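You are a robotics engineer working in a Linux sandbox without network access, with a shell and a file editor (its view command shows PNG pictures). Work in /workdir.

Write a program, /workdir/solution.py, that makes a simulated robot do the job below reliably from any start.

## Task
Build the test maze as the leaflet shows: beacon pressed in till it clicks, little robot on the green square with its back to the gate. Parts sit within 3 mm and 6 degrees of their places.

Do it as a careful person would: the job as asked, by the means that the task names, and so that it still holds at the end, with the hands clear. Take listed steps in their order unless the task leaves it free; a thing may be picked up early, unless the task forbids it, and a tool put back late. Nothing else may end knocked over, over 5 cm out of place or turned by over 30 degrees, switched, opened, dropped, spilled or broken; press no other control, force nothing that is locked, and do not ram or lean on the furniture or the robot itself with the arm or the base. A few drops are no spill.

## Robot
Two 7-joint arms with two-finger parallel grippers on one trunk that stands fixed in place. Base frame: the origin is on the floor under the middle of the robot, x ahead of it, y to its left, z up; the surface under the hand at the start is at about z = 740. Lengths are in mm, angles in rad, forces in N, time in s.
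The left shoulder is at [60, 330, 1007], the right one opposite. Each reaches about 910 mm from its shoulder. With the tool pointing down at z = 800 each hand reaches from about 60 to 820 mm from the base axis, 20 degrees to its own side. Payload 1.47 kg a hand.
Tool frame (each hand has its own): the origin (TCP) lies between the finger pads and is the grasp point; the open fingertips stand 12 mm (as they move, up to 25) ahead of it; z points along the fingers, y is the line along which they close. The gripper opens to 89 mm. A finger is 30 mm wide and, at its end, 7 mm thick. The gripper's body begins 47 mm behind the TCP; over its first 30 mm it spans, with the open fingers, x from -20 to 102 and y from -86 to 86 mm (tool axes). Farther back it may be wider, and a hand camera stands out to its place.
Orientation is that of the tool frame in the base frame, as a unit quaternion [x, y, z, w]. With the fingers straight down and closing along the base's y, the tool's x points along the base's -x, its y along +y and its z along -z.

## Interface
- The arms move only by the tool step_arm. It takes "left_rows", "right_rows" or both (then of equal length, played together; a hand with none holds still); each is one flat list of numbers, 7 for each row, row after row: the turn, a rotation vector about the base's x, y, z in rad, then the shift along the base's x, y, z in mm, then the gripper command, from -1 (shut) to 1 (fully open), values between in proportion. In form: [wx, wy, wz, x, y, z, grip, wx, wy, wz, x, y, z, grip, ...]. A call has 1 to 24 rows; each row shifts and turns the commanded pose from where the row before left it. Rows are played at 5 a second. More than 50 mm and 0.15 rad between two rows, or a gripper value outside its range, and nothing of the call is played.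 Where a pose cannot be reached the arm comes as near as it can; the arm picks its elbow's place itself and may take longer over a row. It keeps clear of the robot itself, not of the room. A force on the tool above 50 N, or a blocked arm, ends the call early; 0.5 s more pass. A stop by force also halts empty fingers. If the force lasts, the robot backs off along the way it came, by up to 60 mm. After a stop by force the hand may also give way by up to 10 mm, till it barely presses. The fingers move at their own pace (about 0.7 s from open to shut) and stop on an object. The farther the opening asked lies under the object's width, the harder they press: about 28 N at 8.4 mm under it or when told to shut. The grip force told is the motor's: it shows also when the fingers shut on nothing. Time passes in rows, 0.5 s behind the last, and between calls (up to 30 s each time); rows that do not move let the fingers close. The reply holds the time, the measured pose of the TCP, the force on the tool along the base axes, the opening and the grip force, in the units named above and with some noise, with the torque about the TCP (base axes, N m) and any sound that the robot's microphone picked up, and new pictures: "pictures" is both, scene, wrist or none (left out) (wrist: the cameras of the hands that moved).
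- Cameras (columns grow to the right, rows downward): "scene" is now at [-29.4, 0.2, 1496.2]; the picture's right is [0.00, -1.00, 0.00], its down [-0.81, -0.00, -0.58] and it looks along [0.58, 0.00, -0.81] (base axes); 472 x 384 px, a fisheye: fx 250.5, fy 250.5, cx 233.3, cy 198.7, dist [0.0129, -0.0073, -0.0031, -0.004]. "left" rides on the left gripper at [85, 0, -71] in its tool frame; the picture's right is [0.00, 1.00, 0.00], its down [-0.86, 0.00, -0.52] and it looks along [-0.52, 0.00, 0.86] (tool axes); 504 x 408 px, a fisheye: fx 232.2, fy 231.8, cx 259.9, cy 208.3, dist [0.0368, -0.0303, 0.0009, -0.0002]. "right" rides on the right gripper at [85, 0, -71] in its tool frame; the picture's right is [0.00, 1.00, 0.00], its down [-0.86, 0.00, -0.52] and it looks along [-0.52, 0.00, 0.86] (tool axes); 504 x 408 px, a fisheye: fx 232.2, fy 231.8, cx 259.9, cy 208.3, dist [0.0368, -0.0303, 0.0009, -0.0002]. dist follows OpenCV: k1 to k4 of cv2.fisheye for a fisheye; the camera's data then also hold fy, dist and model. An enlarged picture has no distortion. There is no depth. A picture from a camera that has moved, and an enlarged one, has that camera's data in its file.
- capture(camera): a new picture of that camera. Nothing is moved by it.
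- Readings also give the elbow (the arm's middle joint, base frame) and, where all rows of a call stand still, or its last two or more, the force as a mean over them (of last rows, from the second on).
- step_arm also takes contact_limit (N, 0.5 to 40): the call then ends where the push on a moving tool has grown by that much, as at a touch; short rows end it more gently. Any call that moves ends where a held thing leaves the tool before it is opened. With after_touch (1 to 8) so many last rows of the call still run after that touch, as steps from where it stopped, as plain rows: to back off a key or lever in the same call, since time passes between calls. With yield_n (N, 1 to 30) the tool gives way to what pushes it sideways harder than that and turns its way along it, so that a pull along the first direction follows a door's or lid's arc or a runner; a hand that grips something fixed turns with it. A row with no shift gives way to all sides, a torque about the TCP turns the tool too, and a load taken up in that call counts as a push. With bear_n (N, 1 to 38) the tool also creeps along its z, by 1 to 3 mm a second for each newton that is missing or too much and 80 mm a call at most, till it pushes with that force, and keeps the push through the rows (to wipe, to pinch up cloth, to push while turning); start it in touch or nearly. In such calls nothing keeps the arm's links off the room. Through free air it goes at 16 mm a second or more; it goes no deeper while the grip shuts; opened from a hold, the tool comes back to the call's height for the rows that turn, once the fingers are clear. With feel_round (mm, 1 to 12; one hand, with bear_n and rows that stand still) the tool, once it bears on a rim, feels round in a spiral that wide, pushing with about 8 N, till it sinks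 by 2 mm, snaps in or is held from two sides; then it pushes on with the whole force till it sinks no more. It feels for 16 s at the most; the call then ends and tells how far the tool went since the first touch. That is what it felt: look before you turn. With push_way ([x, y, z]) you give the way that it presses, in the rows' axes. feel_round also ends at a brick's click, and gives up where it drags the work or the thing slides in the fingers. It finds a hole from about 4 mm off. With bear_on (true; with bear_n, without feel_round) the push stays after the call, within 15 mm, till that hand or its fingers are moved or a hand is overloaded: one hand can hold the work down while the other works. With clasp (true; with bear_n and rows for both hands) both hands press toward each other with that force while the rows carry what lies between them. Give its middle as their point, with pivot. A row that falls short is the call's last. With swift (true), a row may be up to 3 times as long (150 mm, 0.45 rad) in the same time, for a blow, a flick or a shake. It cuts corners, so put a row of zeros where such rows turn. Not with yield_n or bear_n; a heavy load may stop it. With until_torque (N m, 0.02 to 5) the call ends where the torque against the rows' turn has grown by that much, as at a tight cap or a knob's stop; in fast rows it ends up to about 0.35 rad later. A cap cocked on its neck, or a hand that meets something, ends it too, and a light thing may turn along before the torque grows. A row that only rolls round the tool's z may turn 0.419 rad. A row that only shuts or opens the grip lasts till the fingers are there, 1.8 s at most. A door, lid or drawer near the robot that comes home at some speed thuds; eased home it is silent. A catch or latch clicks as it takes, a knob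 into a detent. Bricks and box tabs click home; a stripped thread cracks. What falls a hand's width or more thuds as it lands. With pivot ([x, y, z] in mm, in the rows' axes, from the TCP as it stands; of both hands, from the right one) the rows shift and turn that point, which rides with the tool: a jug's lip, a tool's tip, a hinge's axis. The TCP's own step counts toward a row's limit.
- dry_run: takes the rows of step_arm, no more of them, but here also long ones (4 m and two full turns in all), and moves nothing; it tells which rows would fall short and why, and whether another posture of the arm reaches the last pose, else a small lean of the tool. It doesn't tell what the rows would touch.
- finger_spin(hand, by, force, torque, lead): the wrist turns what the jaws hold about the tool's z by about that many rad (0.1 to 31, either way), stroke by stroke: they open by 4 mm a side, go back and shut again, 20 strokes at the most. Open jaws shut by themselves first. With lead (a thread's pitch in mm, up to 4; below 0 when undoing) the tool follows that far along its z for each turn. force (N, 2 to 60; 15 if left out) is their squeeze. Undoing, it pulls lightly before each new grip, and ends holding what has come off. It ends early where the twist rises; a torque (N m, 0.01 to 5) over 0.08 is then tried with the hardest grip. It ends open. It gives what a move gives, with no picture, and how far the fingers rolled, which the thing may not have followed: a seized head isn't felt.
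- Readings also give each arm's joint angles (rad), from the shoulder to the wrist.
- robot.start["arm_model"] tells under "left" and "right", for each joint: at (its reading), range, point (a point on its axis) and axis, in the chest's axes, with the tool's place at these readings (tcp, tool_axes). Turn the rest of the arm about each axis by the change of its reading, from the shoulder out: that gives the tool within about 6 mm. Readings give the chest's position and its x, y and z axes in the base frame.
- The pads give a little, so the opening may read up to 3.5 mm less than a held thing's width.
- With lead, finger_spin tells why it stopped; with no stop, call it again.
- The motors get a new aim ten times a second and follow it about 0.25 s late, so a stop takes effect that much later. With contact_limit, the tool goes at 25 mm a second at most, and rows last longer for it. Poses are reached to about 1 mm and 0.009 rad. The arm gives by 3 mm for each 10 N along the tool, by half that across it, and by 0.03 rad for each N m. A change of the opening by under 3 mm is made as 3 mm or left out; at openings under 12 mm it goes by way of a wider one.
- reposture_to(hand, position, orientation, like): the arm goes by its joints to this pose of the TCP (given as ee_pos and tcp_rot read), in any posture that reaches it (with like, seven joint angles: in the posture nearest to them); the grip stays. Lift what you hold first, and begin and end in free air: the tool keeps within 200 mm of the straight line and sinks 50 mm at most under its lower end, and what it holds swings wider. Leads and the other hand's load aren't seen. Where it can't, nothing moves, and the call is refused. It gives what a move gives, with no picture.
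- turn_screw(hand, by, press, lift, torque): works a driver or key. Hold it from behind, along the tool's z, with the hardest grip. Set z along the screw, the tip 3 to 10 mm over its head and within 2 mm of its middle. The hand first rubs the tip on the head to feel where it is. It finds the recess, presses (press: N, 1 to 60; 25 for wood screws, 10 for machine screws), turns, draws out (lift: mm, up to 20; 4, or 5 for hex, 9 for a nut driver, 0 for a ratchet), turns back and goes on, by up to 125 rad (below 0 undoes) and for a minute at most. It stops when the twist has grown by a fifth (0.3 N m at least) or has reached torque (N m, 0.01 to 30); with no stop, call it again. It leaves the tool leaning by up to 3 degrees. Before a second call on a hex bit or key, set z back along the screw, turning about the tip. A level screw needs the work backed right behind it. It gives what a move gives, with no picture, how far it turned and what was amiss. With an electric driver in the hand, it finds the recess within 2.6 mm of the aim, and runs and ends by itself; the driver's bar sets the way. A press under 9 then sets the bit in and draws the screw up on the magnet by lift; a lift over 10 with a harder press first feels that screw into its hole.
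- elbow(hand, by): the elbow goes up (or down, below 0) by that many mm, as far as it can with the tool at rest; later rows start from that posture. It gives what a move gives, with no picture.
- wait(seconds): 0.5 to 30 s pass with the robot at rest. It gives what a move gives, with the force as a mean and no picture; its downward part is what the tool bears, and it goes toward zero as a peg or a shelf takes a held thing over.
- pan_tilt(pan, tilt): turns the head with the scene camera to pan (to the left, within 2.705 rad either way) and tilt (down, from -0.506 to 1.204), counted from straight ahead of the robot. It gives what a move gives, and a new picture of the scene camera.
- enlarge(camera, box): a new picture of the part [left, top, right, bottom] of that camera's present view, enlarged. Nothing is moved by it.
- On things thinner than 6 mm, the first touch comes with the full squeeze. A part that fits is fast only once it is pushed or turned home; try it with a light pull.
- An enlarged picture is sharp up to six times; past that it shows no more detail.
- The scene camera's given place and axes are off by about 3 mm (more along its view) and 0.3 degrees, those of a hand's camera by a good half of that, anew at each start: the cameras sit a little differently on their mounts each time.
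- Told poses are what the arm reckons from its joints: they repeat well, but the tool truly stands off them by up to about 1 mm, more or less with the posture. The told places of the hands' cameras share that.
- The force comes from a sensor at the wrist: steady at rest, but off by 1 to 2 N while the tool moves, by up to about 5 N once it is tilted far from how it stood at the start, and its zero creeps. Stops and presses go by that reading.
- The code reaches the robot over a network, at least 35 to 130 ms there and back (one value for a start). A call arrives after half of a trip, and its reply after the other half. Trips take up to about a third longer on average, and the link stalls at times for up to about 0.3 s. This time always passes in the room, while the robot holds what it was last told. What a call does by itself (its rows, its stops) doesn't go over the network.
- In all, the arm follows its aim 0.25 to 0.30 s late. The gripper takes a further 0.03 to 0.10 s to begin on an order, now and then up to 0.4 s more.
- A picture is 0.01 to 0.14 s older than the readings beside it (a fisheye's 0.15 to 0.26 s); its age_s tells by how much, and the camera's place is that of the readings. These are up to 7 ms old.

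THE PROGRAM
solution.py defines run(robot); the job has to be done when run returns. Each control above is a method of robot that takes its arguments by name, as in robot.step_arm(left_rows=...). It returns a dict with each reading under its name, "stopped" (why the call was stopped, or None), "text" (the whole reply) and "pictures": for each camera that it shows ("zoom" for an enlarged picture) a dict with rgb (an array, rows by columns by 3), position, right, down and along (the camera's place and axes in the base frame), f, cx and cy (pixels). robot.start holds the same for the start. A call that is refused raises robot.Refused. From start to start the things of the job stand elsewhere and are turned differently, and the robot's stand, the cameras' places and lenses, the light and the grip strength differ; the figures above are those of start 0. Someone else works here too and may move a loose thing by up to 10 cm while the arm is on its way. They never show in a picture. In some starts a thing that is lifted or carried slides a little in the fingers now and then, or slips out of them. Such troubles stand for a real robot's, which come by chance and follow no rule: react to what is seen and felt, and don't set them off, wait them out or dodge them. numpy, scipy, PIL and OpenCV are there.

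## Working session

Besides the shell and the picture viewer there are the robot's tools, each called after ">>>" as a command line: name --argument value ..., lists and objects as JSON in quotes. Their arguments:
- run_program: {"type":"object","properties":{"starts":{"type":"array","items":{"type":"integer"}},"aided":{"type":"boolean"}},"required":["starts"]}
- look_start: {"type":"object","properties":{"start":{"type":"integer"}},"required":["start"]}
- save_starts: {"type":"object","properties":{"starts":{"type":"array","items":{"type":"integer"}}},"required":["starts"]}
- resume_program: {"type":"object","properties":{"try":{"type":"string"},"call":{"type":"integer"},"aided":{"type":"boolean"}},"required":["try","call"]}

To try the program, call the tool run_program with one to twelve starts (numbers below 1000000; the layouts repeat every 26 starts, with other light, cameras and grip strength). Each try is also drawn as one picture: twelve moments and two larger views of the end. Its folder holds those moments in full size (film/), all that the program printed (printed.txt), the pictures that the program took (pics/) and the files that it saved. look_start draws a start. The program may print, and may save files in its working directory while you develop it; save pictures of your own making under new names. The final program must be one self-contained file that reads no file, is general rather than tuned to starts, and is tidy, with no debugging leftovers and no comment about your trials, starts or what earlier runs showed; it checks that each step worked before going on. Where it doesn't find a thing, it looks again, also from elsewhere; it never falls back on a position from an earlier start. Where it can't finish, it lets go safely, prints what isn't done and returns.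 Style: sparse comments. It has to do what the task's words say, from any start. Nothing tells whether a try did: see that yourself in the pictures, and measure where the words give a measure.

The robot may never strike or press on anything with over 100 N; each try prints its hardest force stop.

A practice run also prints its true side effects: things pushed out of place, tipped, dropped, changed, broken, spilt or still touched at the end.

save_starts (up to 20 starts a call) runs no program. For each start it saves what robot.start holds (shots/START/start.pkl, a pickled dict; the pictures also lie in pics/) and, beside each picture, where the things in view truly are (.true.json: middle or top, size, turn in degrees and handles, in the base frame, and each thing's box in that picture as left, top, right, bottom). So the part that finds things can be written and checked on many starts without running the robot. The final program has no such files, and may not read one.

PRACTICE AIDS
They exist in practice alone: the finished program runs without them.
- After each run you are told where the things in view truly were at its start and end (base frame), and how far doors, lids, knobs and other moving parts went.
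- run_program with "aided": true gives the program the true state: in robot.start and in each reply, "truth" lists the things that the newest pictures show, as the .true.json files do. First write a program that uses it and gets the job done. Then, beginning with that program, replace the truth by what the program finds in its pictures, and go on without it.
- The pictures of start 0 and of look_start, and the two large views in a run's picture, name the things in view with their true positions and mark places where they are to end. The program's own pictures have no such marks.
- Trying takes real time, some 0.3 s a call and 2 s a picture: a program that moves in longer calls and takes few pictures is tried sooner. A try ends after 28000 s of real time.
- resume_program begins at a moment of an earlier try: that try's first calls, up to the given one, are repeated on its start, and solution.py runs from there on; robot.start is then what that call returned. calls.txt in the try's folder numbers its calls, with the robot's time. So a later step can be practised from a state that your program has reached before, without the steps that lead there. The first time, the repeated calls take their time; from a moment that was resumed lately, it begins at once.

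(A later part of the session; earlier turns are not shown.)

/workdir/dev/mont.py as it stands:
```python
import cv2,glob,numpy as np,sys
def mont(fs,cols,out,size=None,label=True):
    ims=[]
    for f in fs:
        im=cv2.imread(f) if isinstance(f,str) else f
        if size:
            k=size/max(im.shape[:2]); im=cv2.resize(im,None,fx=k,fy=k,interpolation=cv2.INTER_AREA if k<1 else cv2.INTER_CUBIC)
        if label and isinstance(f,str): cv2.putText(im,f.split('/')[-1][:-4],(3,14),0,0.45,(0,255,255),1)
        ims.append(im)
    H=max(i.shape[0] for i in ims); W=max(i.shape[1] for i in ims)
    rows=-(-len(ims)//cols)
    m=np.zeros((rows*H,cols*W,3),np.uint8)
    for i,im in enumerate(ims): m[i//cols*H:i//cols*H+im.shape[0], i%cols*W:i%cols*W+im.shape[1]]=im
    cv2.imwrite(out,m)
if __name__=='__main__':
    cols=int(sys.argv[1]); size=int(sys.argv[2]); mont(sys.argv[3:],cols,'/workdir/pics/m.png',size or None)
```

>>> run_program --starts '[1000,1001,1002,1003,1004,1005,1006,1007,1008,1009,1010,1011]'

```text
start 1000: the program ran to its end; ended at 1253 s after 753 calls; force stops 0; side effects: none; picture: runs/056_start1000/film.png
truly, at the start (base frame, mm): maze post middle [778.0, 445.0, 763.0], turned 125.0 degrees; maze post middle [533.0, 557.0, 763.0], turned 26.0 degrees; maze post middle [550.0, 448.0, 763.0], turned -61.0 degrees; maze post middle [335.0, 367.0, 763.0], turned 141.0 degrees; maze post middle [345.0, 85.0, 763.0], turned 29.0 degrees; maze post middle [435.0, -25.0, 763.0], turned 92.0 degrees; maze wall middle [484.0, -157.0, 758.0], turned 157.0 degrees; maze wall middle [443.0, -253.0, 762.0], turned 22.0 degrees; maze wall middle [593.0, -183.0, 745.0], turned 174.0 degrees; maze wall middle [469.0, -319.0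, 758.0], turned 179.0 degrees; maze wall middle [696.0, -161.0, 758.0], turned 35.0 degrees; maze wall middle [631.0, -347.0, 758.0], turned 73.0 degrees; green gate middle [338.0, -28.0, 758.0], turned -153.0 degrees; little robot middle [326.0, 179.0, 766.0], turned -53.0 degrees; beacon middle [644.0, 275.0, 752.0], turned 61.0 degrees; wall holder middle [615.0, -250.0, 747.0], turned -90.0 degrees
truly, at the end (base frame, mm): maze post middle [658.0, 134.0, 768.0], turned 90.0 degrees; maze post middle [658.0, 50.0, 768.0], turned 0.0 degrees; maze post middle [574.0, 50.0, 768.0], turned -90.0 degrees; maze post middle [574.0, 134.0, 768.0], turned 90.0 degrees; maze post middle [574.0, -34.0, 768.0], turned 180.0 degrees; maze post middle [658.0, -34.0, 768.0], turned 0.0 degrees; maze wall middle [659.0, 176.0, 773.0], turned -90.0 degrees; maze wall middle [659.0, 91.0, 773.0], turned -90.0 degrees; maze wall middle [617.0, 50.0, 773.0], turned 180.0 degrees; maze wall middle [574.0, 8.0, 773.0], turned -90.0 degrees; maze wall middle [532.0, 134.0, 773.0], turned 0.0 degrees; maze wall middle [659.0, -76.0, 773.0], turned 90.0 degrees; green gate middle [490.0, 176.0, 773.0], turned 90.0 degrees; little robot middle [533.0, 177.0, 781.0], turned -90.0 degrees; beacon middle [700.0, 176.0, 781.0], turned 141.0 degrees
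The post slipped out.
The arm refuses the way.
The arm refuses the way.
The arm refuses the way.
The arm refuses the way.
The arm refuses the way.
The arm refuses the way.
The arm refuses the way.
The arm refuses the way.
The arm refuses the way.
The arm refuses the way.
The wall slipped out.
The gate slipped out.

start 1001: the program ran to its end; ended at 1222 s after 699 calls; force stops 0; side effects: none; picture: runs/056_start1001/film.png
truly, at the start (base frame, mm): maze post middle [476.0, 402.0, 763.0], turned -177.0 degrees; maze post middle [765.0, 306.0, 763.0], turned 81.0 degrees; maze post middle [734.0, 239.0, 763.0], turned 158.0 degrees; maze post middle [404.0, -4.0, 763.0], turned 169.0 degrees; maze post middle [387.0, 188.0, 763.0], turned 37.0 degrees; maze post middle [608.0, 420.0, 763.0], turned 61.0 degrees; maze wall middle [460.0, -460.0, 758.0], turned -127.0 degrees; maze wall middle [785.0, -356.0, 745.0], turned 75.0 degrees; maze wall middle [728.0, -273.0, 758.0], turned -166.0 degrees; maze wall middle [690.0, -499.0, 758.0], turned 36.0 degrees; maze wall middle [567.0, -299.0, 765.0], turned 60.0 degrees; maze wall middle [907.0, -340.0, 758.0], turned -133.0 degrees; green gate middle [368.0, -181.0, 758.0], turned 100.0 degrees; little robot middle [431.0, 288.0, 766.0], turned -129.0 degrees; beacon middle [638.0, 324.0, 752.0], turned -2.0 degrees; wall holder middle [615.0, -350.0, 747.0], turned -90.0 degrees
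truly, at the end (base frame, mm): maze post middle [658.0, 34.0, 768.0], turned -180.0 degrees; maze post middle [574.0, -50.0, 768.0], turned 90.0 degrees; maze post middle [658.0, -50.0, 768.0], turned -180.0 degrees; maze post middle [658.0, -134.0, 768.0], turned 0.0 degrees; maze post middle [574.0, -134.0, 768.0], turned 0.0 degrees; maze post middle [574.0, 34.0, 768.0], turned 91.0 degrees; maze wall middle [659.0, -9.0, 773.0], turned -90.0 degrees; maze wall middle [617.0, -51.0, 773.0], turned 180.0 degrees; maze wall middle [659.0, 76.0, 773.0], turned -90.0 degrees; maze wall middle [658.0, -176.0, 773.0], turned 90.0 degrees; maze wall middle [532.0, 34.0, 773.0], turned 0.0 degrees; maze wall middle [574.0, -92.0, 773.0], turned -89.0 degrees; green gate middle [489.0, 76.0, 773.0], turned 90.0 degrees; little robot middle [533.0, 76.0, 781.0], turned -90.0 degrees; beacon middle [700.0, 76.0, 781.0], turned 155.0 degrees
The wall slipped out.

start 1002: the program ran to its end; ended at 1242 s after 848 calls; force stops 0; side effects: none; picture: runs/056_start1002/film.png
truly, at the start (base frame, mm): maze post middle [424.0, 410.0, 763.0], turned 33.0 degrees; maze post middle [767.0, 273.0, 763.0], turned 140.0 degrees; maze post middle [359.0, 352.0, 763.0], turned 5.0 degrees; maze post middle [368.0, 234.0, 763.0], turned 91.0 degrees; maze post middle [813.0, 347.0, 763.0], turned 122.0 degrees; maze post middle [624.0, 452.0, 763.0], turned 46.0 degrees; maze wall middle [734.0, -328.0, 763.0], turned 128.0 degrees; maze wall middle [402.0, 18.0, 758.0], turned 3.0 degrees; maze wall middle [526.0, -195.0, 762.0], turned 100.0 degrees; maze wall middle [405.0, -304.0, 758.0], turned -16.0 degrees; maze wall middle [793.0, -154.0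, 745.0], turned 99.0 degrees; maze wall middle [783.0, 76.0, 758.0], turned 99.0 degrees; green gate middle [356.0, -113.0, 758.0], turned 39.0 degrees; little robot middle [668.0, 525.0, 766.0], turned -108.0 degrees; beacon middle [704.0, 447.0, 752.0], turned 158.0 degrees; post holder middle [600.0, 350.0, 748.0], turned -90.0 degrees
truly, at the end (base frame, mm): maze post middle [658.0, 134.0, 768.0], turned 0.0 degrees; maze post middle [574.0, -34.0, 768.0], turned 89.0 degrees; maze post middle [574.0, 50.0, 768.0], turned 0.0 degrees; maze post middle [658.0, -34.0, 768.0], turned 0.0 degrees; maze post middle [658.0, 50.0, 768.0], turned 90.0 degrees; maze post middle [574.0, 134.0, 768.0], turned 0.0 degrees; maze wall middle [575.0, 8.0, 773.0], turned -90.0 degrees; maze wall middle [659.0, 91.0, 773.0], turned 90.0 degrees; maze wall middle [658.0, 175.0, 773.0], turned 90.0 degrees; maze wall middle [658.0, -76.0, 773.0], turned 90.0 degrees; maze wall middle [552.0, -426.0, 758.0], turned -94.0 degrees; maze wall middle [532.0, 134.0, 773.0], turned 0.0 degrees; green gate middle [356.0, -113.0, 758.0], turned 39.0 degrees; little robot middle [668.0, 525.0, 766.0], turned -108.0 degrees; beacon middle [700.0, 176.0, 781.0], turned 90.0 degrees
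The wall slipped out.
No way was found to bring a wall.
No way was found to bring a wall.
No way was found to bring a wall.
No way was found to bring a wall.
No way was found to bring a wall.
No way was found to bring a wall.
No way was found to bring a wall.
No way was found to bring a wall.
No way was found to bring a wall.
No way was found to bring a wall.
No way was found to bring a wall.
No way was found to bring a wall.
Not in place: 1 x wall, 1 x robot, 1 x gate.

start 1003: the program ran to its end; ended at 1088 s after 700 calls; force stops 0; side effects: none; picture: runs/056_start1003/film.png
truly, at the start (base frame, mm): maze post middle [398.0, 321.0, 763.0], turned -104.0 degrees; maze post middle [418.0, 414.0, 763.0], turned 67.0 degrees; maze post middle [467.0, 237.0, 763.0], turned 165.0 degrees; maze post middle [593.0, 398.0, 763.0], turned -140.0 degrees; maze post middle [739.0, 239.0, 763.0], turned 174.0 degrees; maze post middle [769.0, 171.0, 763.0], turned -153.0 degrees; maze wall middle [831.0, -350.0, 758.0], turned -85.0 degrees; maze wall middle [477.0, -447.0, 758.0], turned -174.0 degrees; maze wall middle [656.0, -467.0, 758.0], turned 5.0 degrees; maze wall middle [382.0, -148.0, 758.0], turned 159.0 degrees; maze wall middle [586.0, -265.0, 758.0], turned -45.0 degrees; maze wall middle [793.0, -431.0, 758.0], turned 152.0 degrees; green gate middle [330.0, -303.0, 758.0], turned 31.0 degrees; little robot middle [725.0, 440.0, 766.0], turned 87.0 degrees; wall holder middle [615.0, -350.0, 747.0], turned -90.0 degrees; post holder middle [600.0, 250.0, 748.0], turned -90.0 degrees
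truly, at the end (base frame, mm): maze post middle [574.0, -50.0, 768.0], turned 180.0 degrees; maze post middle [574.0, 34.0, 768.0], turned 90.0 degrees; maze post middle [574.0, -134.0, 768.0], turned 89.0 degrees; maze post middle [658.0, 34.0, 768.0], turned -180.0 degrees; maze post middle [658.0, -50.0, 768.0], turned 180.0 degrees; maze post middle [658.0, -134.0, 768.0], turned -180.0 degrees; maze wall middle [617.0, -51.0, 773.0], turned -180.0 degrees; maze wall middle [575.0, -92.0, 773.0], turned -90.0 degrees; maze wall middle [658.0, -176.0, 773.0], turned 90.0 degrees; maze wall middle [658.0, 75.0, 773.0], turned -90.0 degrees; maze wall middle [533.0, 34.0, 773.0], turned 0.0 degrees; maze wall middle [659.0, -8.0, 773.0], turned -90.0 degrees; green gate middle [490.0, 76.0, 773.0], turned 90.0 degrees; little robot middle [533.0, 76.0, 781.0], turned -90.0 degrees; beacon middle [700.0, 76.0, 781.0], turned 158.0 degrees
No way was found to bring a beacon.
The gate sits badly in the hand.
The gate sits badly in the hand.

start 1004: the program ran to its end; ended at 750 s after 479 calls; force stops 0; side effects: none; picture: runs/056_start1004/film.png
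truly, at the start (base frame, mm): maze post middle [698.0, 465.0, 763.0], turned 67.0 degrees; maze post middle [755.0, 284.0, 763.0], turned 55.0 degrees; maze post middle [802.0, 354.0, 763.0], turned 101.0 degrees; maze post middle [461.0, 353.0, 763.0], turned -66.0 degrees; maze post middle [374.0, 142.0, 763.0], turned 147.0 degrees; maze post middle [760.0, 204.0, 763.0], turned -19.0 degrees; maze wall middle [533.0, -391.0, 762.0], turned -129.0 degrees; maze wall middle [394.0, -376.0, 758.0], turned -167.0 degrees; maze wall middle [868.0, -275.0, 758.0], turned 177.0 degrees; maze wall middle [667.0, -224.0, 758.0], turned 59.0 degrees; maze wall middle [392.0, -219.0, 758.0], turned -12.0 degrees; maze wall middle [549.0, -256.0, 763.0], turned -53.0 degrees; green gate middle [398.0, 36.0, 758.0], turned 22.0 degrees; little robot middle [633.0, 507.0, 766.0], turned 170.0 degrees; beacon middle [591.0, 420.0, 752.0], turned -68.0 degrees; post holder middle [600.0, 300.0, 748.0], turned -90.0 degrees
truly, at the end (base frame, mm): maze post middle [574.0, 84.0, 768.0], turned 0.0 degrees; maze post middle [658.0, 0.0, 768.0], turned 90.0 degrees; maze post middle [658.0, 84.0, 768.0], turned 90.0 degrees; maze post middle [574.0, 0.0, 768.0], turned -90.0 degrees; maze post middle [658.0, -84.0, 768.0], turned 0.0 degrees; maze post middle [574.0, -84.0, 768.0], turned 180.0 degrees; maze wall middle [658.0, -126.0, 773.0], turned -90.0 degrees; maze wall middle [575.0, -41.0, 773.0], turned -90.0 degrees; maze wall middle [616.0, 0.0, 773.0], turned 180.0 degrees; maze wall middle [533.0, 84.0, 773.0], turned 0.0 degrees; maze wall middle [659.0, 126.0, 773.0], turned 90.0 degrees; maze wall middle [659.0, 42.0, 773.0], turned -90.0 degrees; green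 gate middle [490.0, 126.0, 773.0], turned 90.0 degrees; little robot middle [534.0, 126.0, 781.0], turned -90.0 degrees; beacon middle [700.0, 126.0, 781.0], turned -180.0 degrees

start 1005: the program ran to its end; ended at 873 s after 537 calls; force stops 0; side effects: none; picture: runs/056_start1005/film.png
truly, at the start (base frame, mm): maze post middle [764.0, 343.0, 763.0], turned 109.0 degrees; maze post middle [431.0, 137.0, 763.0], turned 169.0 degrees; maze post middle [669.0, 387.0, 763.0], turned 9.0 degrees; maze post middle [859.0, 248.0, 763.0], turned 12.0 degrees; maze post middle [411.0, 232.0, 763.0], turned 92.0 degrees; maze post middle [336.0, 381.0, 763.0], turned 155.0 degrees; maze wall middle [440.0, -112.0, 758.0], turned 127.0 degrees; maze wall middle [337.0, -222.0, 758.0], turned -89.0 degrees; maze wall middle [412.0, -337.0, 758.0], turned -137.0 degrees; maze wall middle [824.0, -288.0, 758.0], turned -111.0 degrees; maze wall middle [694.0, -396.0, 758.0], turned 142.0 degrees; maze wall middle [516.0, -221.0, 758.0], turned 40.0 degrees; green gate middle [627.0, -223.0, 764.0], turned -90.0 degrees; little robot middle [579.0, 416.0, 766.0], turned -45.0 degrees; beacon middle [514.0, 223.0, 752.0], turned -145.0 degrees; wall holder middle [615.0, -300.0, 747.0], turned -90.0 degrees
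truly, at the end (base frame, mm): maze post middle [574.0, 0.0, 768.0], turned 0.0 degrees; maze post middle [658.0, -84.0, 768.0], turned 90.0 degrees; maze post middle [658.0, 0.0, 768.0], turned -90.0 degrees; maze post middle [574.0, -84.0, 768.0], turned 0.0 degrees; maze post middle [658.0, 84.0, 768.0], turned -90.0 degrees; maze wall middle [659.0, 126.0, 773.0], turned -90.0 degrees; maze wall middle [532.0, 84.0, 773.0], turned 0.0 degrees; maze wall middle [574.0, -41.0, 773.0], turned -90.0 degrees; maze wall middle [617.0, 0.0, 773.0], turned 180.0 degrees; maze wall middle [658.0, -126.0, 773.0], turned -90.0 degrees; maze wall middle [659.0, 42.0, 773.0], turned 90.0 degrees; green gate middle [490.0, 126.0, 773.0], turned -90.0 degrees; little robot middle [533.0, 125.0, 781.0], turned -90.0 degrees; beacon middle [700.0, 126.0, 781.0], turned -92.0 degrees

start 1006: the program ran to its end; ended at 796 s after 508 calls; force stops 0; side effects: none; picture: runs/056_start1006/film.png
truly, at the start (base frame, mm): maze post middle [575.0, 534.0, 763.0], turned 132.0 degrees; maze post middle [734.0, 357.0, 763.0], turned 169.0 degrees; maze post middle [704.0, 514.0, 763.0], turned 52.0 degrees; maze post middle [384.0, 311.0, 763.0], turned 79.0 degrees; maze post middle [791.0, 294.0, 763.0], turned 177.0 degrees; maze post middle [755.0, 427.0, 763.0], turned 152.0 degrees; maze wall middle [455.0, -218.0, 763.0], turned -154.0 degrees; maze wall middle [570.0, -356.0, 758.0], turned -168.0 degrees; maze wall middle [353.0, 25.0, 758.0], turned -78.0 degrees; maze wall middle [419.0, -301.0, 758.0], turned 85.0 degrees; maze wall middle [650.0, -209.0, 766.0], turned 170.0 degrees; maze wall middle [780.0, -175.0, 758.0], turned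 94.0 degrees; green gate middle [580.0, -168.0, 758.0], turned -174.0 degrees; little robot middle [566.0, 478.0, 766.0], turned -92.0 degrees; beacon middle [352.0, 116.0, 752.0], turned -123.0 degrees; post holder middle [600.0, 350.0, 748.0], turned -90.0 degrees
truly, at the end (base frame, mm): maze post middle [574.0, 134.0, 768.0], turned 89.0 degrees; maze post middle [658.0, 50.0, 768.0], turned 180.0 degrees; maze post middle [658.0, 134.0, 768.0], turned 0.0 degrees; maze post middle [574.0, -34.0, 768.0], turned 180.0 degrees; maze post middle [658.0, -34.0, 768.0], turned -180.0 degrees; maze post middle [574.0, 50.0, 768.0], turned -180.0 degrees; maze wall middle [532.0, 134.0, 773.0], turned -180.0 degrees; maze wall middle [658.0, -76.0, 773.0], turned -90.0 degrees; maze wall middle [659.0, 176.0, 773.0], turned -90.0 degrees; maze wall middle [574.0, 8.0, 773.0], turned 91.0 degrees; maze wall middle [658.0, 93.0, 773.0], turned -90.0 degrees; maze wall middle [617.0, 51.0, 773.0], turned 0.0 degrees; green gate middle [490.0, 176.0, 773.0], turned -90.0 degrees; little robot middle [533.0, 175.0, 781.0], turned -90.0 degrees; beacon middle [700.0, 176.0, 781.0], turned 178.0 degrees

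start 1007: the program ran to its end; ended at 837 s after 516 calls; force stops 0; side effects: none; picture: runs/056_start1007/film.png
truly, at the start (base frame, mm): maze post middle [693.0, 420.0, 763.0], turned 24.0 degrees; maze post middle [439.0, 178.0, 763.0], turned 158.0 degrees; maze post middle [516.0, 245.0, 763.0], turned 18.0 degrees; maze post middle [541.0, 344.0, 763.0], turned -78.0 degrees; maze post middle [411.0, 122.0, 763.0], turned -90.0 degrees; maze post middle [615.0, 156.0, 763.0], turned -138.0 degrees; maze wall middle [730.0, -488.0, 758.0], turned 29.0 degrees; maze wall middle [446.0, -27.0, 758.0], turned 158.0 degrees; maze wall middle [456.0, -145.0, 758.0], turned -56.0 degrees; maze wall middle [601.0, -426.0, 762.0], turned 80.0 degrees; maze wall middle [426.0, -392.0, 758.0], turned 166.0 degrees; maze wall middle [399.0, -211.0, 758.0], turned -75.0 degrees; green gate middle [745.0, -273.0, 758.0], turned 176.0 degrees; little robot middle [908.0, 171.0, 766.0], turned 127.0 degrees; beacon middle [485.0, 367.0, 752.0], turned 82.0 degrees; wall holder middle [665.0, -350.0, 747.0], turned -90.0 degrees
truly, at the end (base frame, mm): maze post middle [624.0, 34.0, 768.0], turned 0.0 degrees; maze post middle [708.0, -50.0, 768.0], turned 90.0 degrees; maze post middle [624.0, -50.0, 768.0], turned 0.0 degrees; maze post middle [708.0, 34.0, 768.0], turned -90.0 degrees; maze post middle [708.0, -134.0, 768.0], turned 90.0 degrees; maze post middle [624.0, -134.0, 768.0], turned -92.0 degrees; maze wall middle [708.0, -176.0, 773.0], turned 90.0 degrees; maze wall middle [708.0, 76.0, 773.0], turned -89.0 degrees; maze wall middle [582.0, 34.0, 773.0], turned 0.0 degrees; maze wall middle [625.0, -92.0, 773.0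], turned -90.0 degrees; maze wall middle [667.0, -50.0, 773.0], turned 0.0 degrees; maze wall middle [709.0, -8.0, 773.0], turned -90.0 degrees; green gate middle [540.0, 76.0, 773.0], turned -90.0 degrees; little robot middle [582.0, 76.0, 781.0], turned -90.0 degrees; beacon middle [750.0, 76.0, 781.0], turned -178.0 degrees

start 1008: the program ran to its end; ended at 964 s after 608 calls; force stops 0; side effects: none; picture: runs/056_start1008/film.png
truly, at the start (base frame, mm): maze post middle [418.0, 224.0, 763.0], turned 151.0 degrees; maze post middle [341.0, 34.0, 763.0], turned 99.0 degrees; maze post middle [575.0, 448.0, 763.0], turned 71.0 degrees; maze post middle [753.0, 216.0, 763.0], turned 58.0 degrees; maze post middle [416.0, 316.0, 763.0], turned 133.0 degrees; maze post middle [610.0, 224.0, 763.0], turned 22.0 degrees; maze wall middle [389.0, -142.0, 758.0], turned 64.0 degrees; maze wall middle [650.0, -416.0, 758.0], turned 31.0 degrees; maze wall middle [383.0, -42.0, 758.0], turned 143.0 degrees; maze wall middle [384.0, -245.0, 758.0], turned -102.0 degrees; maze wall middle [427.0, -336.0, 758.0], turned -104.0 degrees; maze wall middle [858.0, -327.0, 758.0], turned -60.0 degrees; green gate middle [890.0, -232.0, 758.0], turned -153.0 degrees; little robot middle [500.0, 464.0, 766.0], turned -110.0 degrees; beacon middle [767.0, 372.0, 752.0], turned 1.0 degrees; post holder middle [600.0, 300.0, 748.0], turned -90.0 degrees
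truly, at the end (base frame, mm): maze post middle [658.0, 0.0, 768.0], turned 90.0 degrees; maze post middle [658.0, -84.0, 768.0], turned -90.0 degrees; maze post middle [574.0, 84.0, 768.0], turned 90.0 degrees; maze post middle [574.0, -84.0, 768.0], turned -1.0 degrees; maze post middle [658.0, 84.0, 768.0], turned 90.0 degrees; maze post middle [574.0, 0.0, 768.0], turned 0.0 degrees; maze wall middle [533.0, 83.0, 773.0], turned -180.0 degrees; maze wall middle [658.0, -126.0, 773.0], turned 90.0 degrees; maze wall middle [659.0, 126.0, 773.0], turned -90.0 degrees; maze wall middle [659.0, 42.0, 773.0], turned -90.0 degrees; maze wall middle [574.0, -42.0, 773.0], turned -89.0 degrees; maze wall middle [617.0, 1.0, 773.0], turned 0.0 degrees; green gate middle [490.0, 126.0, 773.0], turned -90.0 degrees; little robot middle [534.0, 126.0, 781.0], turned -90.0 degrees; beacon middle [700.0, 126.0, 781.0], turned 65.0 degrees
The gate does not go in.

start 1009: the program ran to its end; ended at 963 s after 593 calls; force stops 0; side effects: none; picture: runs/056_start1009/film.png
truly, at the start (base frame, mm): maze post middle [515.0, 308.0, 763.0], turned 161.0 degrees; maze post middle [825.0, 228.0, 763.0], turned -140.0 degrees; maze post middle [700.0, 351.0, 763.0], turned 37.0 degrees; maze post middle [597.0, 359.0, 763.0], turned -170.0 degrees; maze post middle [740.0, 145.0, 763.0], turned 17.0 degrees; maze post middle [736.0, 194.0, 763.0], turned -98.0 degrees; maze wall middle [315.0, -321.0, 758.0], turned 3.0 degrees; maze wall middle [794.0, -397.0, 758.0], turned 95.0 degrees; maze wall middle [460.0, -352.0, 758.0], turned 66.0 degrees; maze wall middle [855.0, -370.0, 758.0], turned -175.0 degrees; maze wall middle [454.0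, -510.0, 758.0], turned -96.0 degrees; maze wall middle [633.0, -463.0, 763.0], turned 133.0 degrees; green gate middle [348.0, -239.0, 758.0], turned 76.0 degrees; little robot middle [496.0, 389.0, 766.0], turned 30.0 degrees; beacon middle [422.0, 301.0, 752.0], turned 57.0 degrees; post holder middle [600.0, 200.0, 748.0], turned -90.0 degrees
truly, at the end (base frame, mm): maze post middle [574.0, -100.0, 768.0], turned 90.0 degrees; maze post middle [658.0, -100.0, 768.0], turned -90.0 degrees; maze post middle [658.0, -16.0, 768.0], turned 1.0 degrees; maze post middle [574.0, -16.0, 768.0], turned 180.0 degrees; maze post middle [658.0, -184.0, 768.0], turned 90.0 degrees; maze post middle [574.0, -184.0, 768.0], turned 179.0 degrees; maze wall middle [658.0, 26.0, 773.0], turned -90.0 degrees; maze wall middle [617.0, -100.0, 773.0], turned 0.0 degrees; maze wall middle [532.0, -16.0, 773.0], turned 0.0 degrees; maze wall middle [659.0, -58.0, 773.0], turned -90.0 degrees; maze wall middle [659.0, -226.0, 773.0], turned 90.0 degrees; maze wall middle [575.0, -142.0, 773.0], turned -90.0 degrees; green gate middle [490.0, 26.0, 773.0], turned 90.0 degrees; little robot middle [533.0, 26.0, 781.0], turned -90.0 degrees; beacon middle [700.0, 26.0, 781.0], turned 178.0 degrees
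The wall does not go in.

start 1010: the program ran to its end; ended at 1025 s after 638 calls; force stops 0; side effects: none; picture: runs/056_start1010/film.png
truly, at the start (base frame, mm): maze post middle [828.0, 340.0, 763.0], turned -2.0 degrees; maze post middle [375.0, 101.0, 763.0], turned -174.0 degrees; maze post middle [578.0, 273.0, 763.0], turned 90.0 degrees; maze post middle [337.0, 426.0, 763.0], turned -60.0 degrees; maze post middle [516.0, 483.0, 763.0], turned -34.0 degrees; maze post middle [659.0, 443.0, 763.0], turned 175.0 degrees; maze wall middle [781.0, -349.0, 758.0], turned -113.0 degrees; maze wall middle [525.0, -315.0, 763.0], turned 144.0 degrees; maze wall middle [404.0, 24.0, 758.0], turned -109.0 degrees; maze wall middle [832.0, -235.0, 758.0], turned -68.0 degrees; maze wall middle [602.0, -395.0, 758.0], turned -43.0 degrees; maze wall middle [619.0, -186.0, 763.0], turned -140.0 degrees; green gate middle [345.0, -105.0, 758.0], turned 119.0 degrees; little robot middle [406.0, 334.0, 766.0], turned 43.0 degrees; beacon middle [388.0, 196.0, 752.0], turned -112.0 degrees; post holder middle [600.0, 350.0, 748.0], turned -90.0 degrees
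truly, at the end (base frame, mm): maze post middle [658.0, 50.0, 768.0], turned 0.0 degrees; maze post middle [658.0, -34.0, 768.0], turned 90.0 degrees; maze post middle [574.0, -34.0, 768.0], turned 179.0 degrees; maze post middle [574.0, 50.0, 768.0], turned 0.0 degrees; maze post middle [574.0, 134.0, 768.0], turned -90.0 degrees; maze post middle [658.0, 134.0, 768.0], turned -180.0 degrees; maze wall middle [659.0, -76.0, 773.0], turned -90.0 degrees; maze wall middle [616.0, 50.0, 773.0], turned -180.0 degrees; maze wall middle [658.0, 176.0, 773.0], turned -90.0 degrees; maze wall middle [574.0, 8.0, 773.0], turned -90.0 degrees; maze wall middle [659.0, 92.0, 773.0], turned 90.0 degrees; maze wall middle [532.0, 134.0, 773.0], turned -180.0 degrees; green gate middle [490.0, 176.0, 773.0], turned -90.0 degrees; little robot middle [534.0, 176.0, 781.0], turned -90.0 degrees; beacon middle [700.0, 176.0, 781.0], turned 179.0 degrees
The wall slipped out.
The wall slipped out.
The grasp of the robot at [407, 335, 765] failed.

start 1011: the program ran to its end; ended at 1522 s after 960 calls; force stops 0; side effects: none; picture: runs/056_start1011/film.png
truly, at the start (base frame, mm): maze post middle [556.0, 338.0, 763.0], turned -123.0 degrees; maze post middle [615.0, 482.0, 763.0], turned -111.0 degrees; maze post middle [483.0, 186.0, 763.0], turned 2.0 degrees; maze post middle [484.0, 241.0, 763.0], turned -26.0 degrees; maze post middle [842.0, 358.0, 763.0], turned 71.0 degrees; maze post middle [847.0, 320.0, 763.0], turned 157.0 degrees; maze wall middle [463.0, -250.0, 758.0], turned -18.0 degrees; maze wall middle [535.0, -58.0, 758.0], turned -163.0 degrees; maze wall middle [882.0, -130.0, 758.0], turned 80.0 degrees; maze wall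 middle [736.0, -122.0, 758.0], turned 174.0 degrees; maze wall middle [491.0, 32.0, 758.0], turned -44.0 degrees; maze wall middle [732.0, -324.0, 758.0], turned -66.0 degrees; green gate middle [659.0, -123.0, 745.0], turned -23.0 degrees; little robot middle [494.0, 114.0, 766.0], turned 72.0 degrees; beacon middle [447.0, 336.0, 752.0], turned -69.0 degrees; wall holder middle [715.0, -200.0, 747.0], turned -90.0 degrees
truly, at the end (base frame, mm): maze post middle [674.0, 100.0, 768.0], turned 90.0 degrees; maze post middle [674.0, 184.0, 768.0], turned -90.0 degrees; maze post middle [758.0, 16.0, 768.0], turned 90.0 degrees; maze post middle [758.0, 100.0, 768.0], turned -90.0 degrees; maze post middle [758.0, 184.0, 768.0], turned 90.0 degrees; maze post middle [674.0, 16.0, 768.0], turned 180.0 degrees; maze wall middle [759.0, -26.0, 773.0], turned -90.0 degrees; maze wall middle [632.0, 184.0, 773.0], turned 180.0 degrees; maze wall middle [716.0, 99.0, 773.0], turned 0.0 degrees; maze wall middle [758.0, 225.0, 773.0], turned -90.0 degrees; maze wall middle [759.0, 141.0, 773.0], turned -90.0 degrees; maze wall middle [675.0, 58.0, 773.0], turned 90.0 degrees; green gate middle [590.0, 226.0, 773.0], turned 90.0 degrees; little robot middle [633.0, 225.0, 781.0], turned -90.0 degrees; beacon middle [800.0, 226.0, 781.0], turned -148.0 degrees
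The post slipped out.
The post slipped out.
The grasp of the wall at [759, 230, 800] failed.
The wall cannot be pressed.
The wall cannot be pressed.
Something is in the way of the wall.
No way was found to bring a gate.
The gate slipped out.
The gate sits badly in the hand.
The gate slipped out.
```

View /workdir/runs/056_start1002/film.png

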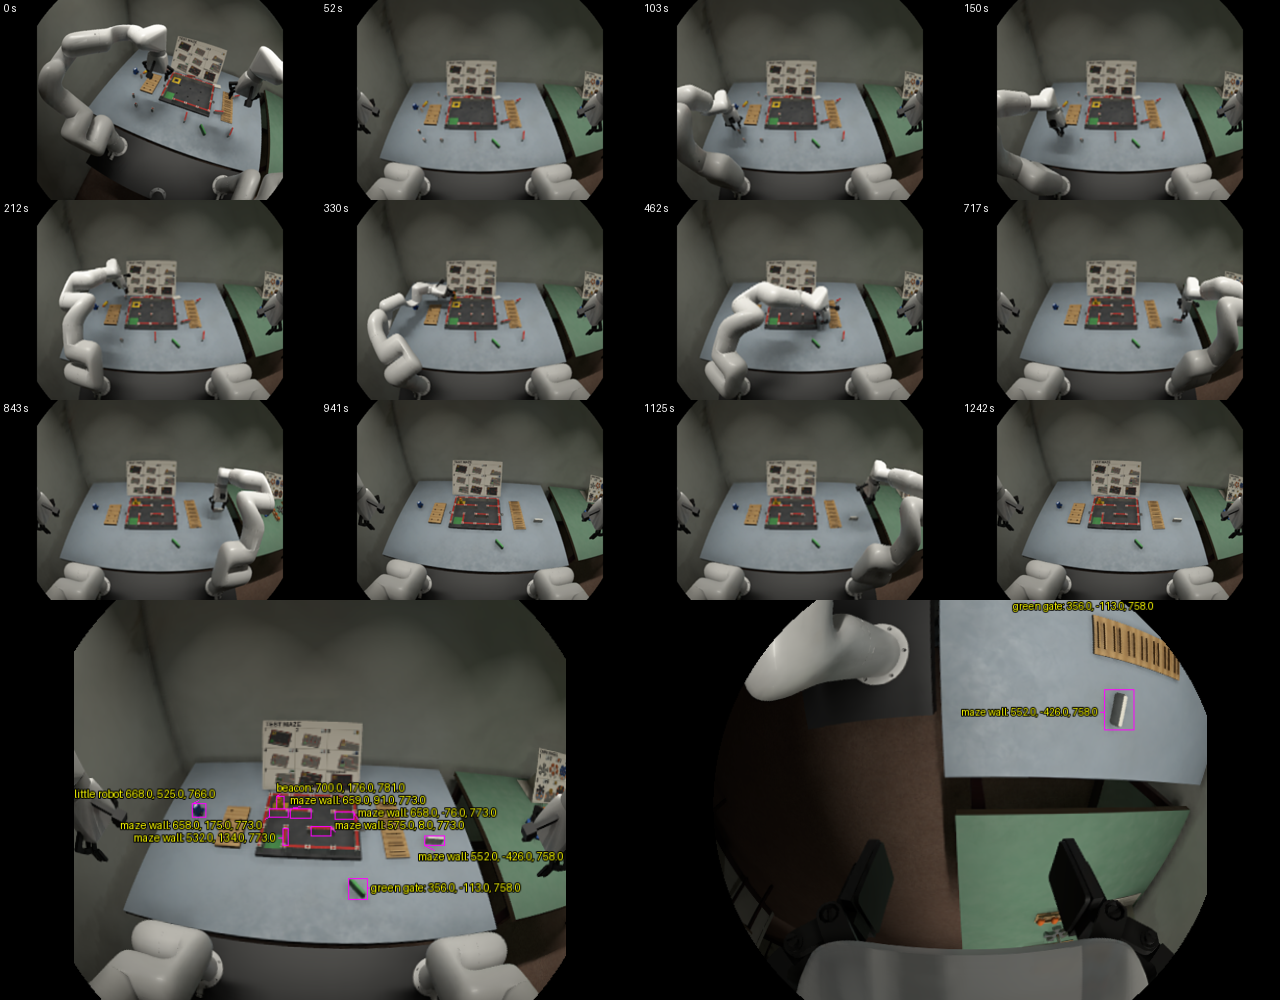

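```bash
cd /workdir; ls runs/056_start1002 runs/056_start1002/film; ls runs/056_start1002/pics | tail -30; wc -l runs/056_start1002/calls.txt; cut -c1-150 runs/056_start1002/calls.txt | awk 'NR>560' | grep -v enlarge | head -120
```

```text
runs/056_start1002:
calls.txt
film
film.png
pics
printed.txt
solution.py

runs/056_start1002/film:
00_0s.png
01_52s.png
02_103s.png
03_150s.png
04_212s.png
05_330s.png
06_462s.png
07_717s.png
08_843s.png
09_941s.png
10_1125s.png
11_1242s.png
879_zoom.json
879_zoom.png
880_zoom.json
880_zoom.png
881_zoom.json
881_zoom.png
882_zoom.json
882_zoom.png
883_zoom.json
883_zoom.png
886_zoom.json
886_zoom.png
887_zoom.json
887_zoom.png
891_zoom.json
891_zoom.png
892_zoom.json
892_zoom.png
893_zoom.json
893_zoom.png
894_zoom.json
894_zoom.png
899_zoom.json
899_zoom.png
900_zoom.json
900_zoom.png
901_zoom.json
901_zoom.png
902_zoom.json
902_zoom.png
848 runs/056_start1002/calls.txt
561 915.1 s reposture_to
562 917.4 s reposture_to
563 919.9 s reposture_to
564 921.1 s step_arm
571 923.4 s reposture_to
572 924.8 s reposture_to
573 926.0 s step_arm
577 928.7 s reposture_to
578 932.1 s reposture_to
579 933.3 s step_arm
586 936.8 s reposture_to
587 938.0 s step_arm
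591 940.1 s reposture_to
592 941.2 s pan_tilt
601 957.4 s reposture_to
602 958.6 s step_arm
605 962.1 s reposture_to
606 964.9 s reposture_to
607 966.9 s step_arm
612 971.6 s reposture_to
613 973.2 s reposture_to
614 975.4 s reposture_to
615 977.3 s step_arm
620 982.1 s reposture_to
621 983.3 s step_arm
624 986.2 s reposture_to
625 988.1 s reposture_to
626 989.3 s step_arm
631 994.0 s reposture_to
632 996.0 s reposture_to
633 997.2 s reposture_to
634 998.4 s step_arm
639 1003.0 s reposture_to
640 1004.1 s step_arm
643 1007.5 s reposture_to
644 1010.3 s reposture_to
645 1012.2 s step_arm
650 1018.2 s reposture_to
651 1020.4 s reposture_to
652 1021.6 s step_arm
655 1024.9 s reposture_to
656 1026.8 s reposture_to
657 1028.0 s step_arm
662 1033.3 s reposture_to
663 1035.7 s reposture_to
664 1037.8 s reposture_to
665 1039.8 s step_arm
670 1044.5 s reposture_to
671 1046.2 s reposture_to
672 1049.5 s reposture_to
673 1050.7 s step_arm
680 1053.4 s reposture_to
681 1054.6 s step_arm
685 1056.4 s reposture_to
686 1058.8 s reposture_to
687 1060.0 s step_arm
694 1062.1 s reposture_to
695 1063.3 s step_arm
699 1065.0 s reposture_to
700 1067.2 s reposture_to
701 1068.3 s pan_tilt
710 1082.2 s reposture_to
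711 1083.4 s step_arm
714 1087.3 s reposture_to
715 1090.0 s reposture_to
716 1092.0 s step_arm
721 1096.2 s reposture_to
722 1098.0 s reposture_to
723 1100.3 s reposture_to
724 1102.3 s step_arm
729 1107.3 s reposture_to
730 1108.5 s step_arm
733 1111.9 s reposture_to
734 1114.6 s reposture_to
735 1116.6 s step_arm
740 1123.1 s reposture_to
741 1125.3 s reposture_to
742 1126.5 s step_arm
745 1129.9 s reposture_to
746 1131.8 s reposture_to
747 1133.0 s step_arm
752 1137.3 s reposture_to
753 1139.7 s reposture_to
754 1141.3 s reposture_to
755 1143.3 s step_arm
760 1146.0 s reposture_to
761 1147.5 s reposture_to
762 1150.1 s reposture_to
763 1151.9 s reposture_to
764 1153.9 s step_arm
767 1157.7 s reposture_to
768 1160.3 s reposture_to
769 1163.1 s reposture_to
770 1164.3 s step_arm
773 1168.5 s reposture_to
774 1170.4 s reposture_to
775 1171.6 s step_arm
780 1175.8 s reposture_to
781 1177.5 s reposture_to
782 1179.1 s reposture_to
783 1180.2 s step_arm
788 1184.2 s reposture_to
789 1185.7 s reposture_to
790 1188.1 s reposture_to
791 1189.3 s step_arm
798 1191.2 s reposture_to
799 1192.6 s reposture_to
800 1193.8 s step_arm
804 1195.5 s reposture_to
805 1198.5 s reposture_to
806 1200.5 s step_arm
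813 1203.1 s reposture_to
814 1204.3 s step_arm
818 1205.8 s reposture_to
819 1206.9 s pan_tilt
828 1220.3 s reposture_to
829 1221.5 s step_arm
832 1224.4 s reposture_to
833 1226.4 s reposture_to
834 1227.6 s step_arm
```

```bash
cd /workdir; cat dev/plan2.py; cat dev/lib.py | head -60
```

```text
exec(open('/workdir/dev/plan1.py').read().split("if __name__")[0])
class R: 
    start=start; Refused=Exception
def simulate(sc,verbose=True):
    job=Job(R); job.scene=sc; job.planner=Planner(arms,sc,parked); n=0
    while any(map(job.open_places,job.steps)) and n<40:
        step=next(filter(job.open_places,job.steps)); t=time.time(); n+=1
        try: p,mv=job.choose(step)
        except Trouble as e:
            print('  TROUBLE',e,[(str(p),round(lean(p.pose))) for p in sc.loose(step[0])],'t %.1f'%(time.time()-t))
            ps=sc.loose(step[0]); p=ps[0] if ps else Thing(step[0],np.eye(4))
            if not ps: sc.parts.append(p)
            p.goal=job.open_places(step)[0]; p.pose=sc.board.pose@p.goal; continue
        pose=p.pose; d=[]
        for m in mv:
            d.append('%s w%d s%d %d>%d c%.1f'%(m.hand[0],m.width,m.swing,tilt_of(m.tool_at(pose)),tilt_of(m.target@m.grasp),m.cost)); pose=m.target
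        if len(mv)>1 or mv[0].cost>4 or time.time()-t>5 or mv[0].goal is None: print('  %-26s lean %3d t %4.1f'%(p,lean(p.pose),time.time()-t),' | '.join(d),flush=True)
        p.pose=mv[0].target; p.goal=mv[0].goal
    print('  moves',n)
if __name__=='__main__':
    for s in map(int,sys.argv[1:]):
        print('layout',s); simulate(load(s))
import glob,sys,json,pickle,time,os
sys.path.insert(0,'/workdir/dev')
exec(''.join(open(f).read() for f in sorted(glob.glob('/workdir/src/*.py'))))
from mont import mont
np.set_printoptions(precision=2,suppress=True,linewidth=170)
def loadpic(f):
    d=json.load(open(f[:-4]+'.json'))
    d={k:(np.array(v) if isinstance(v,list) else v) for k,v in d.items()}
    d['rgb']=cv2.imread(f)[:,:,::-1].copy()
    return d
def asview(p,gain=(1.12,1,0.95)):
    R=Rotation.from_matrix(np.array([p['right'],p['down'],p['along']]).T).as_matrix()
    return View((p['rgb']/255*np.array(gain)).astype(np.float32),frame(p['position'],R),p['f'],(p['cx'],p['cy']))
def draw(view,things,k=1,gamma=0.8,others=(),col=(0,255,0)):
    im=np.clip(view.image**gamma*255,0,255).astype(np.uint8)[:,:,::-1]
    im=cv2.resize(im,None,fx=k,fy=k,interpolation=cv2.INTER_CUBIC if k>1 else cv2.INTER_AREA).copy()
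    for t in things:
        e=t.shape.edges[outline(t.shape.edges,apply(inverse(t.pose),view.eye[None]))[0]]
        e=e[in_sight(t.shape,t.pose,e[:,:3],view,others)]
        for u,v in (view.project(apply(t.pose,e[:,:3]))+0.5)*k-0.5:
            cv2.circle(im,(int(round(u*8)),int(round(v*8))),8 if k>=1.5 else 4,col,-1,cv2.LINE_AA,3)
    return im
def truthpose(t):
    kind={'maze post':'post','maze wall':'wall','green gate':'gate','little robot':'robot'}.get(t['name'],t['name'])
    return kind,np.array(t['centre']),t['yaw'],t['tilt']
class Replay:
    """Plays a logged run back; raises StopIteration-like error at divergence."""
    class Refused(Exception): pass
    class Diverged(BaseException): pass
    def __init__(s,d,strict=True):
        s.d=d; s.log=pickle.load(open(d+'/log.pkl','rb')); s.i=0; s.strict=strict
        nums=sorted({int(os.path.basename(f).split('_')[0]) for f in glob.glob(d+'/pics/*.png')})
        s.num=dict(zip([i for i,l in enumerate(s.log) if isinstance(l[2],dict) and l[2]['pictures']],nums))
        s.start=s.reply(0)
    def reply(s,i):
        r=s.log[i][2]
        if isinstance(r,str): raise s.Refused(r)
        r=dict(r); r['pictures']={c:dict(p,rgb=cv2.imread(f'{s.d}/pics/{s.num[i]:03d}_{c}.png')[:,:,::-1].copy()) for c,p in r['pictures'].items()}
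        return r
    def __getattr__(s,name):
        def f(**kw):
            s.i+=1
            if s.i>=len(s.log) or s.log[s.i][0]!=name: raise s.Diverged(f'call {s.i}: {name}')
            return s.reply(s.i)
        return f
def truth_of(layout):
    out={}
    for f in glob.glob(f'/workdir/shots/{layout}/pics/*.true.json'):
        d=json.load(open(f)); d=d if isinstance(d,list) else d.get('things',d)
        for t in d: out[(t['name'],tuple(t['centre']))]=t
    return list(out.values())
def survey_views(d):
    R=Replay(d); rig=Rig(R); out={'scene':[],'left':[],'right':[]}; done=set()
    while R.i+1<len(R.log):
        name,kw,_=R.log[R.i+1]
        if name=='enlarge':
            cam=kw['camera']
            if cam in HANDS and cam not in done: rig.calibrate(cam); done.add(cam); continue
            out[cam].append(rig.look(cam,np.zeros((1,3))))
        elif name=='pan_tilt': rig.aim_head(0,0)
```

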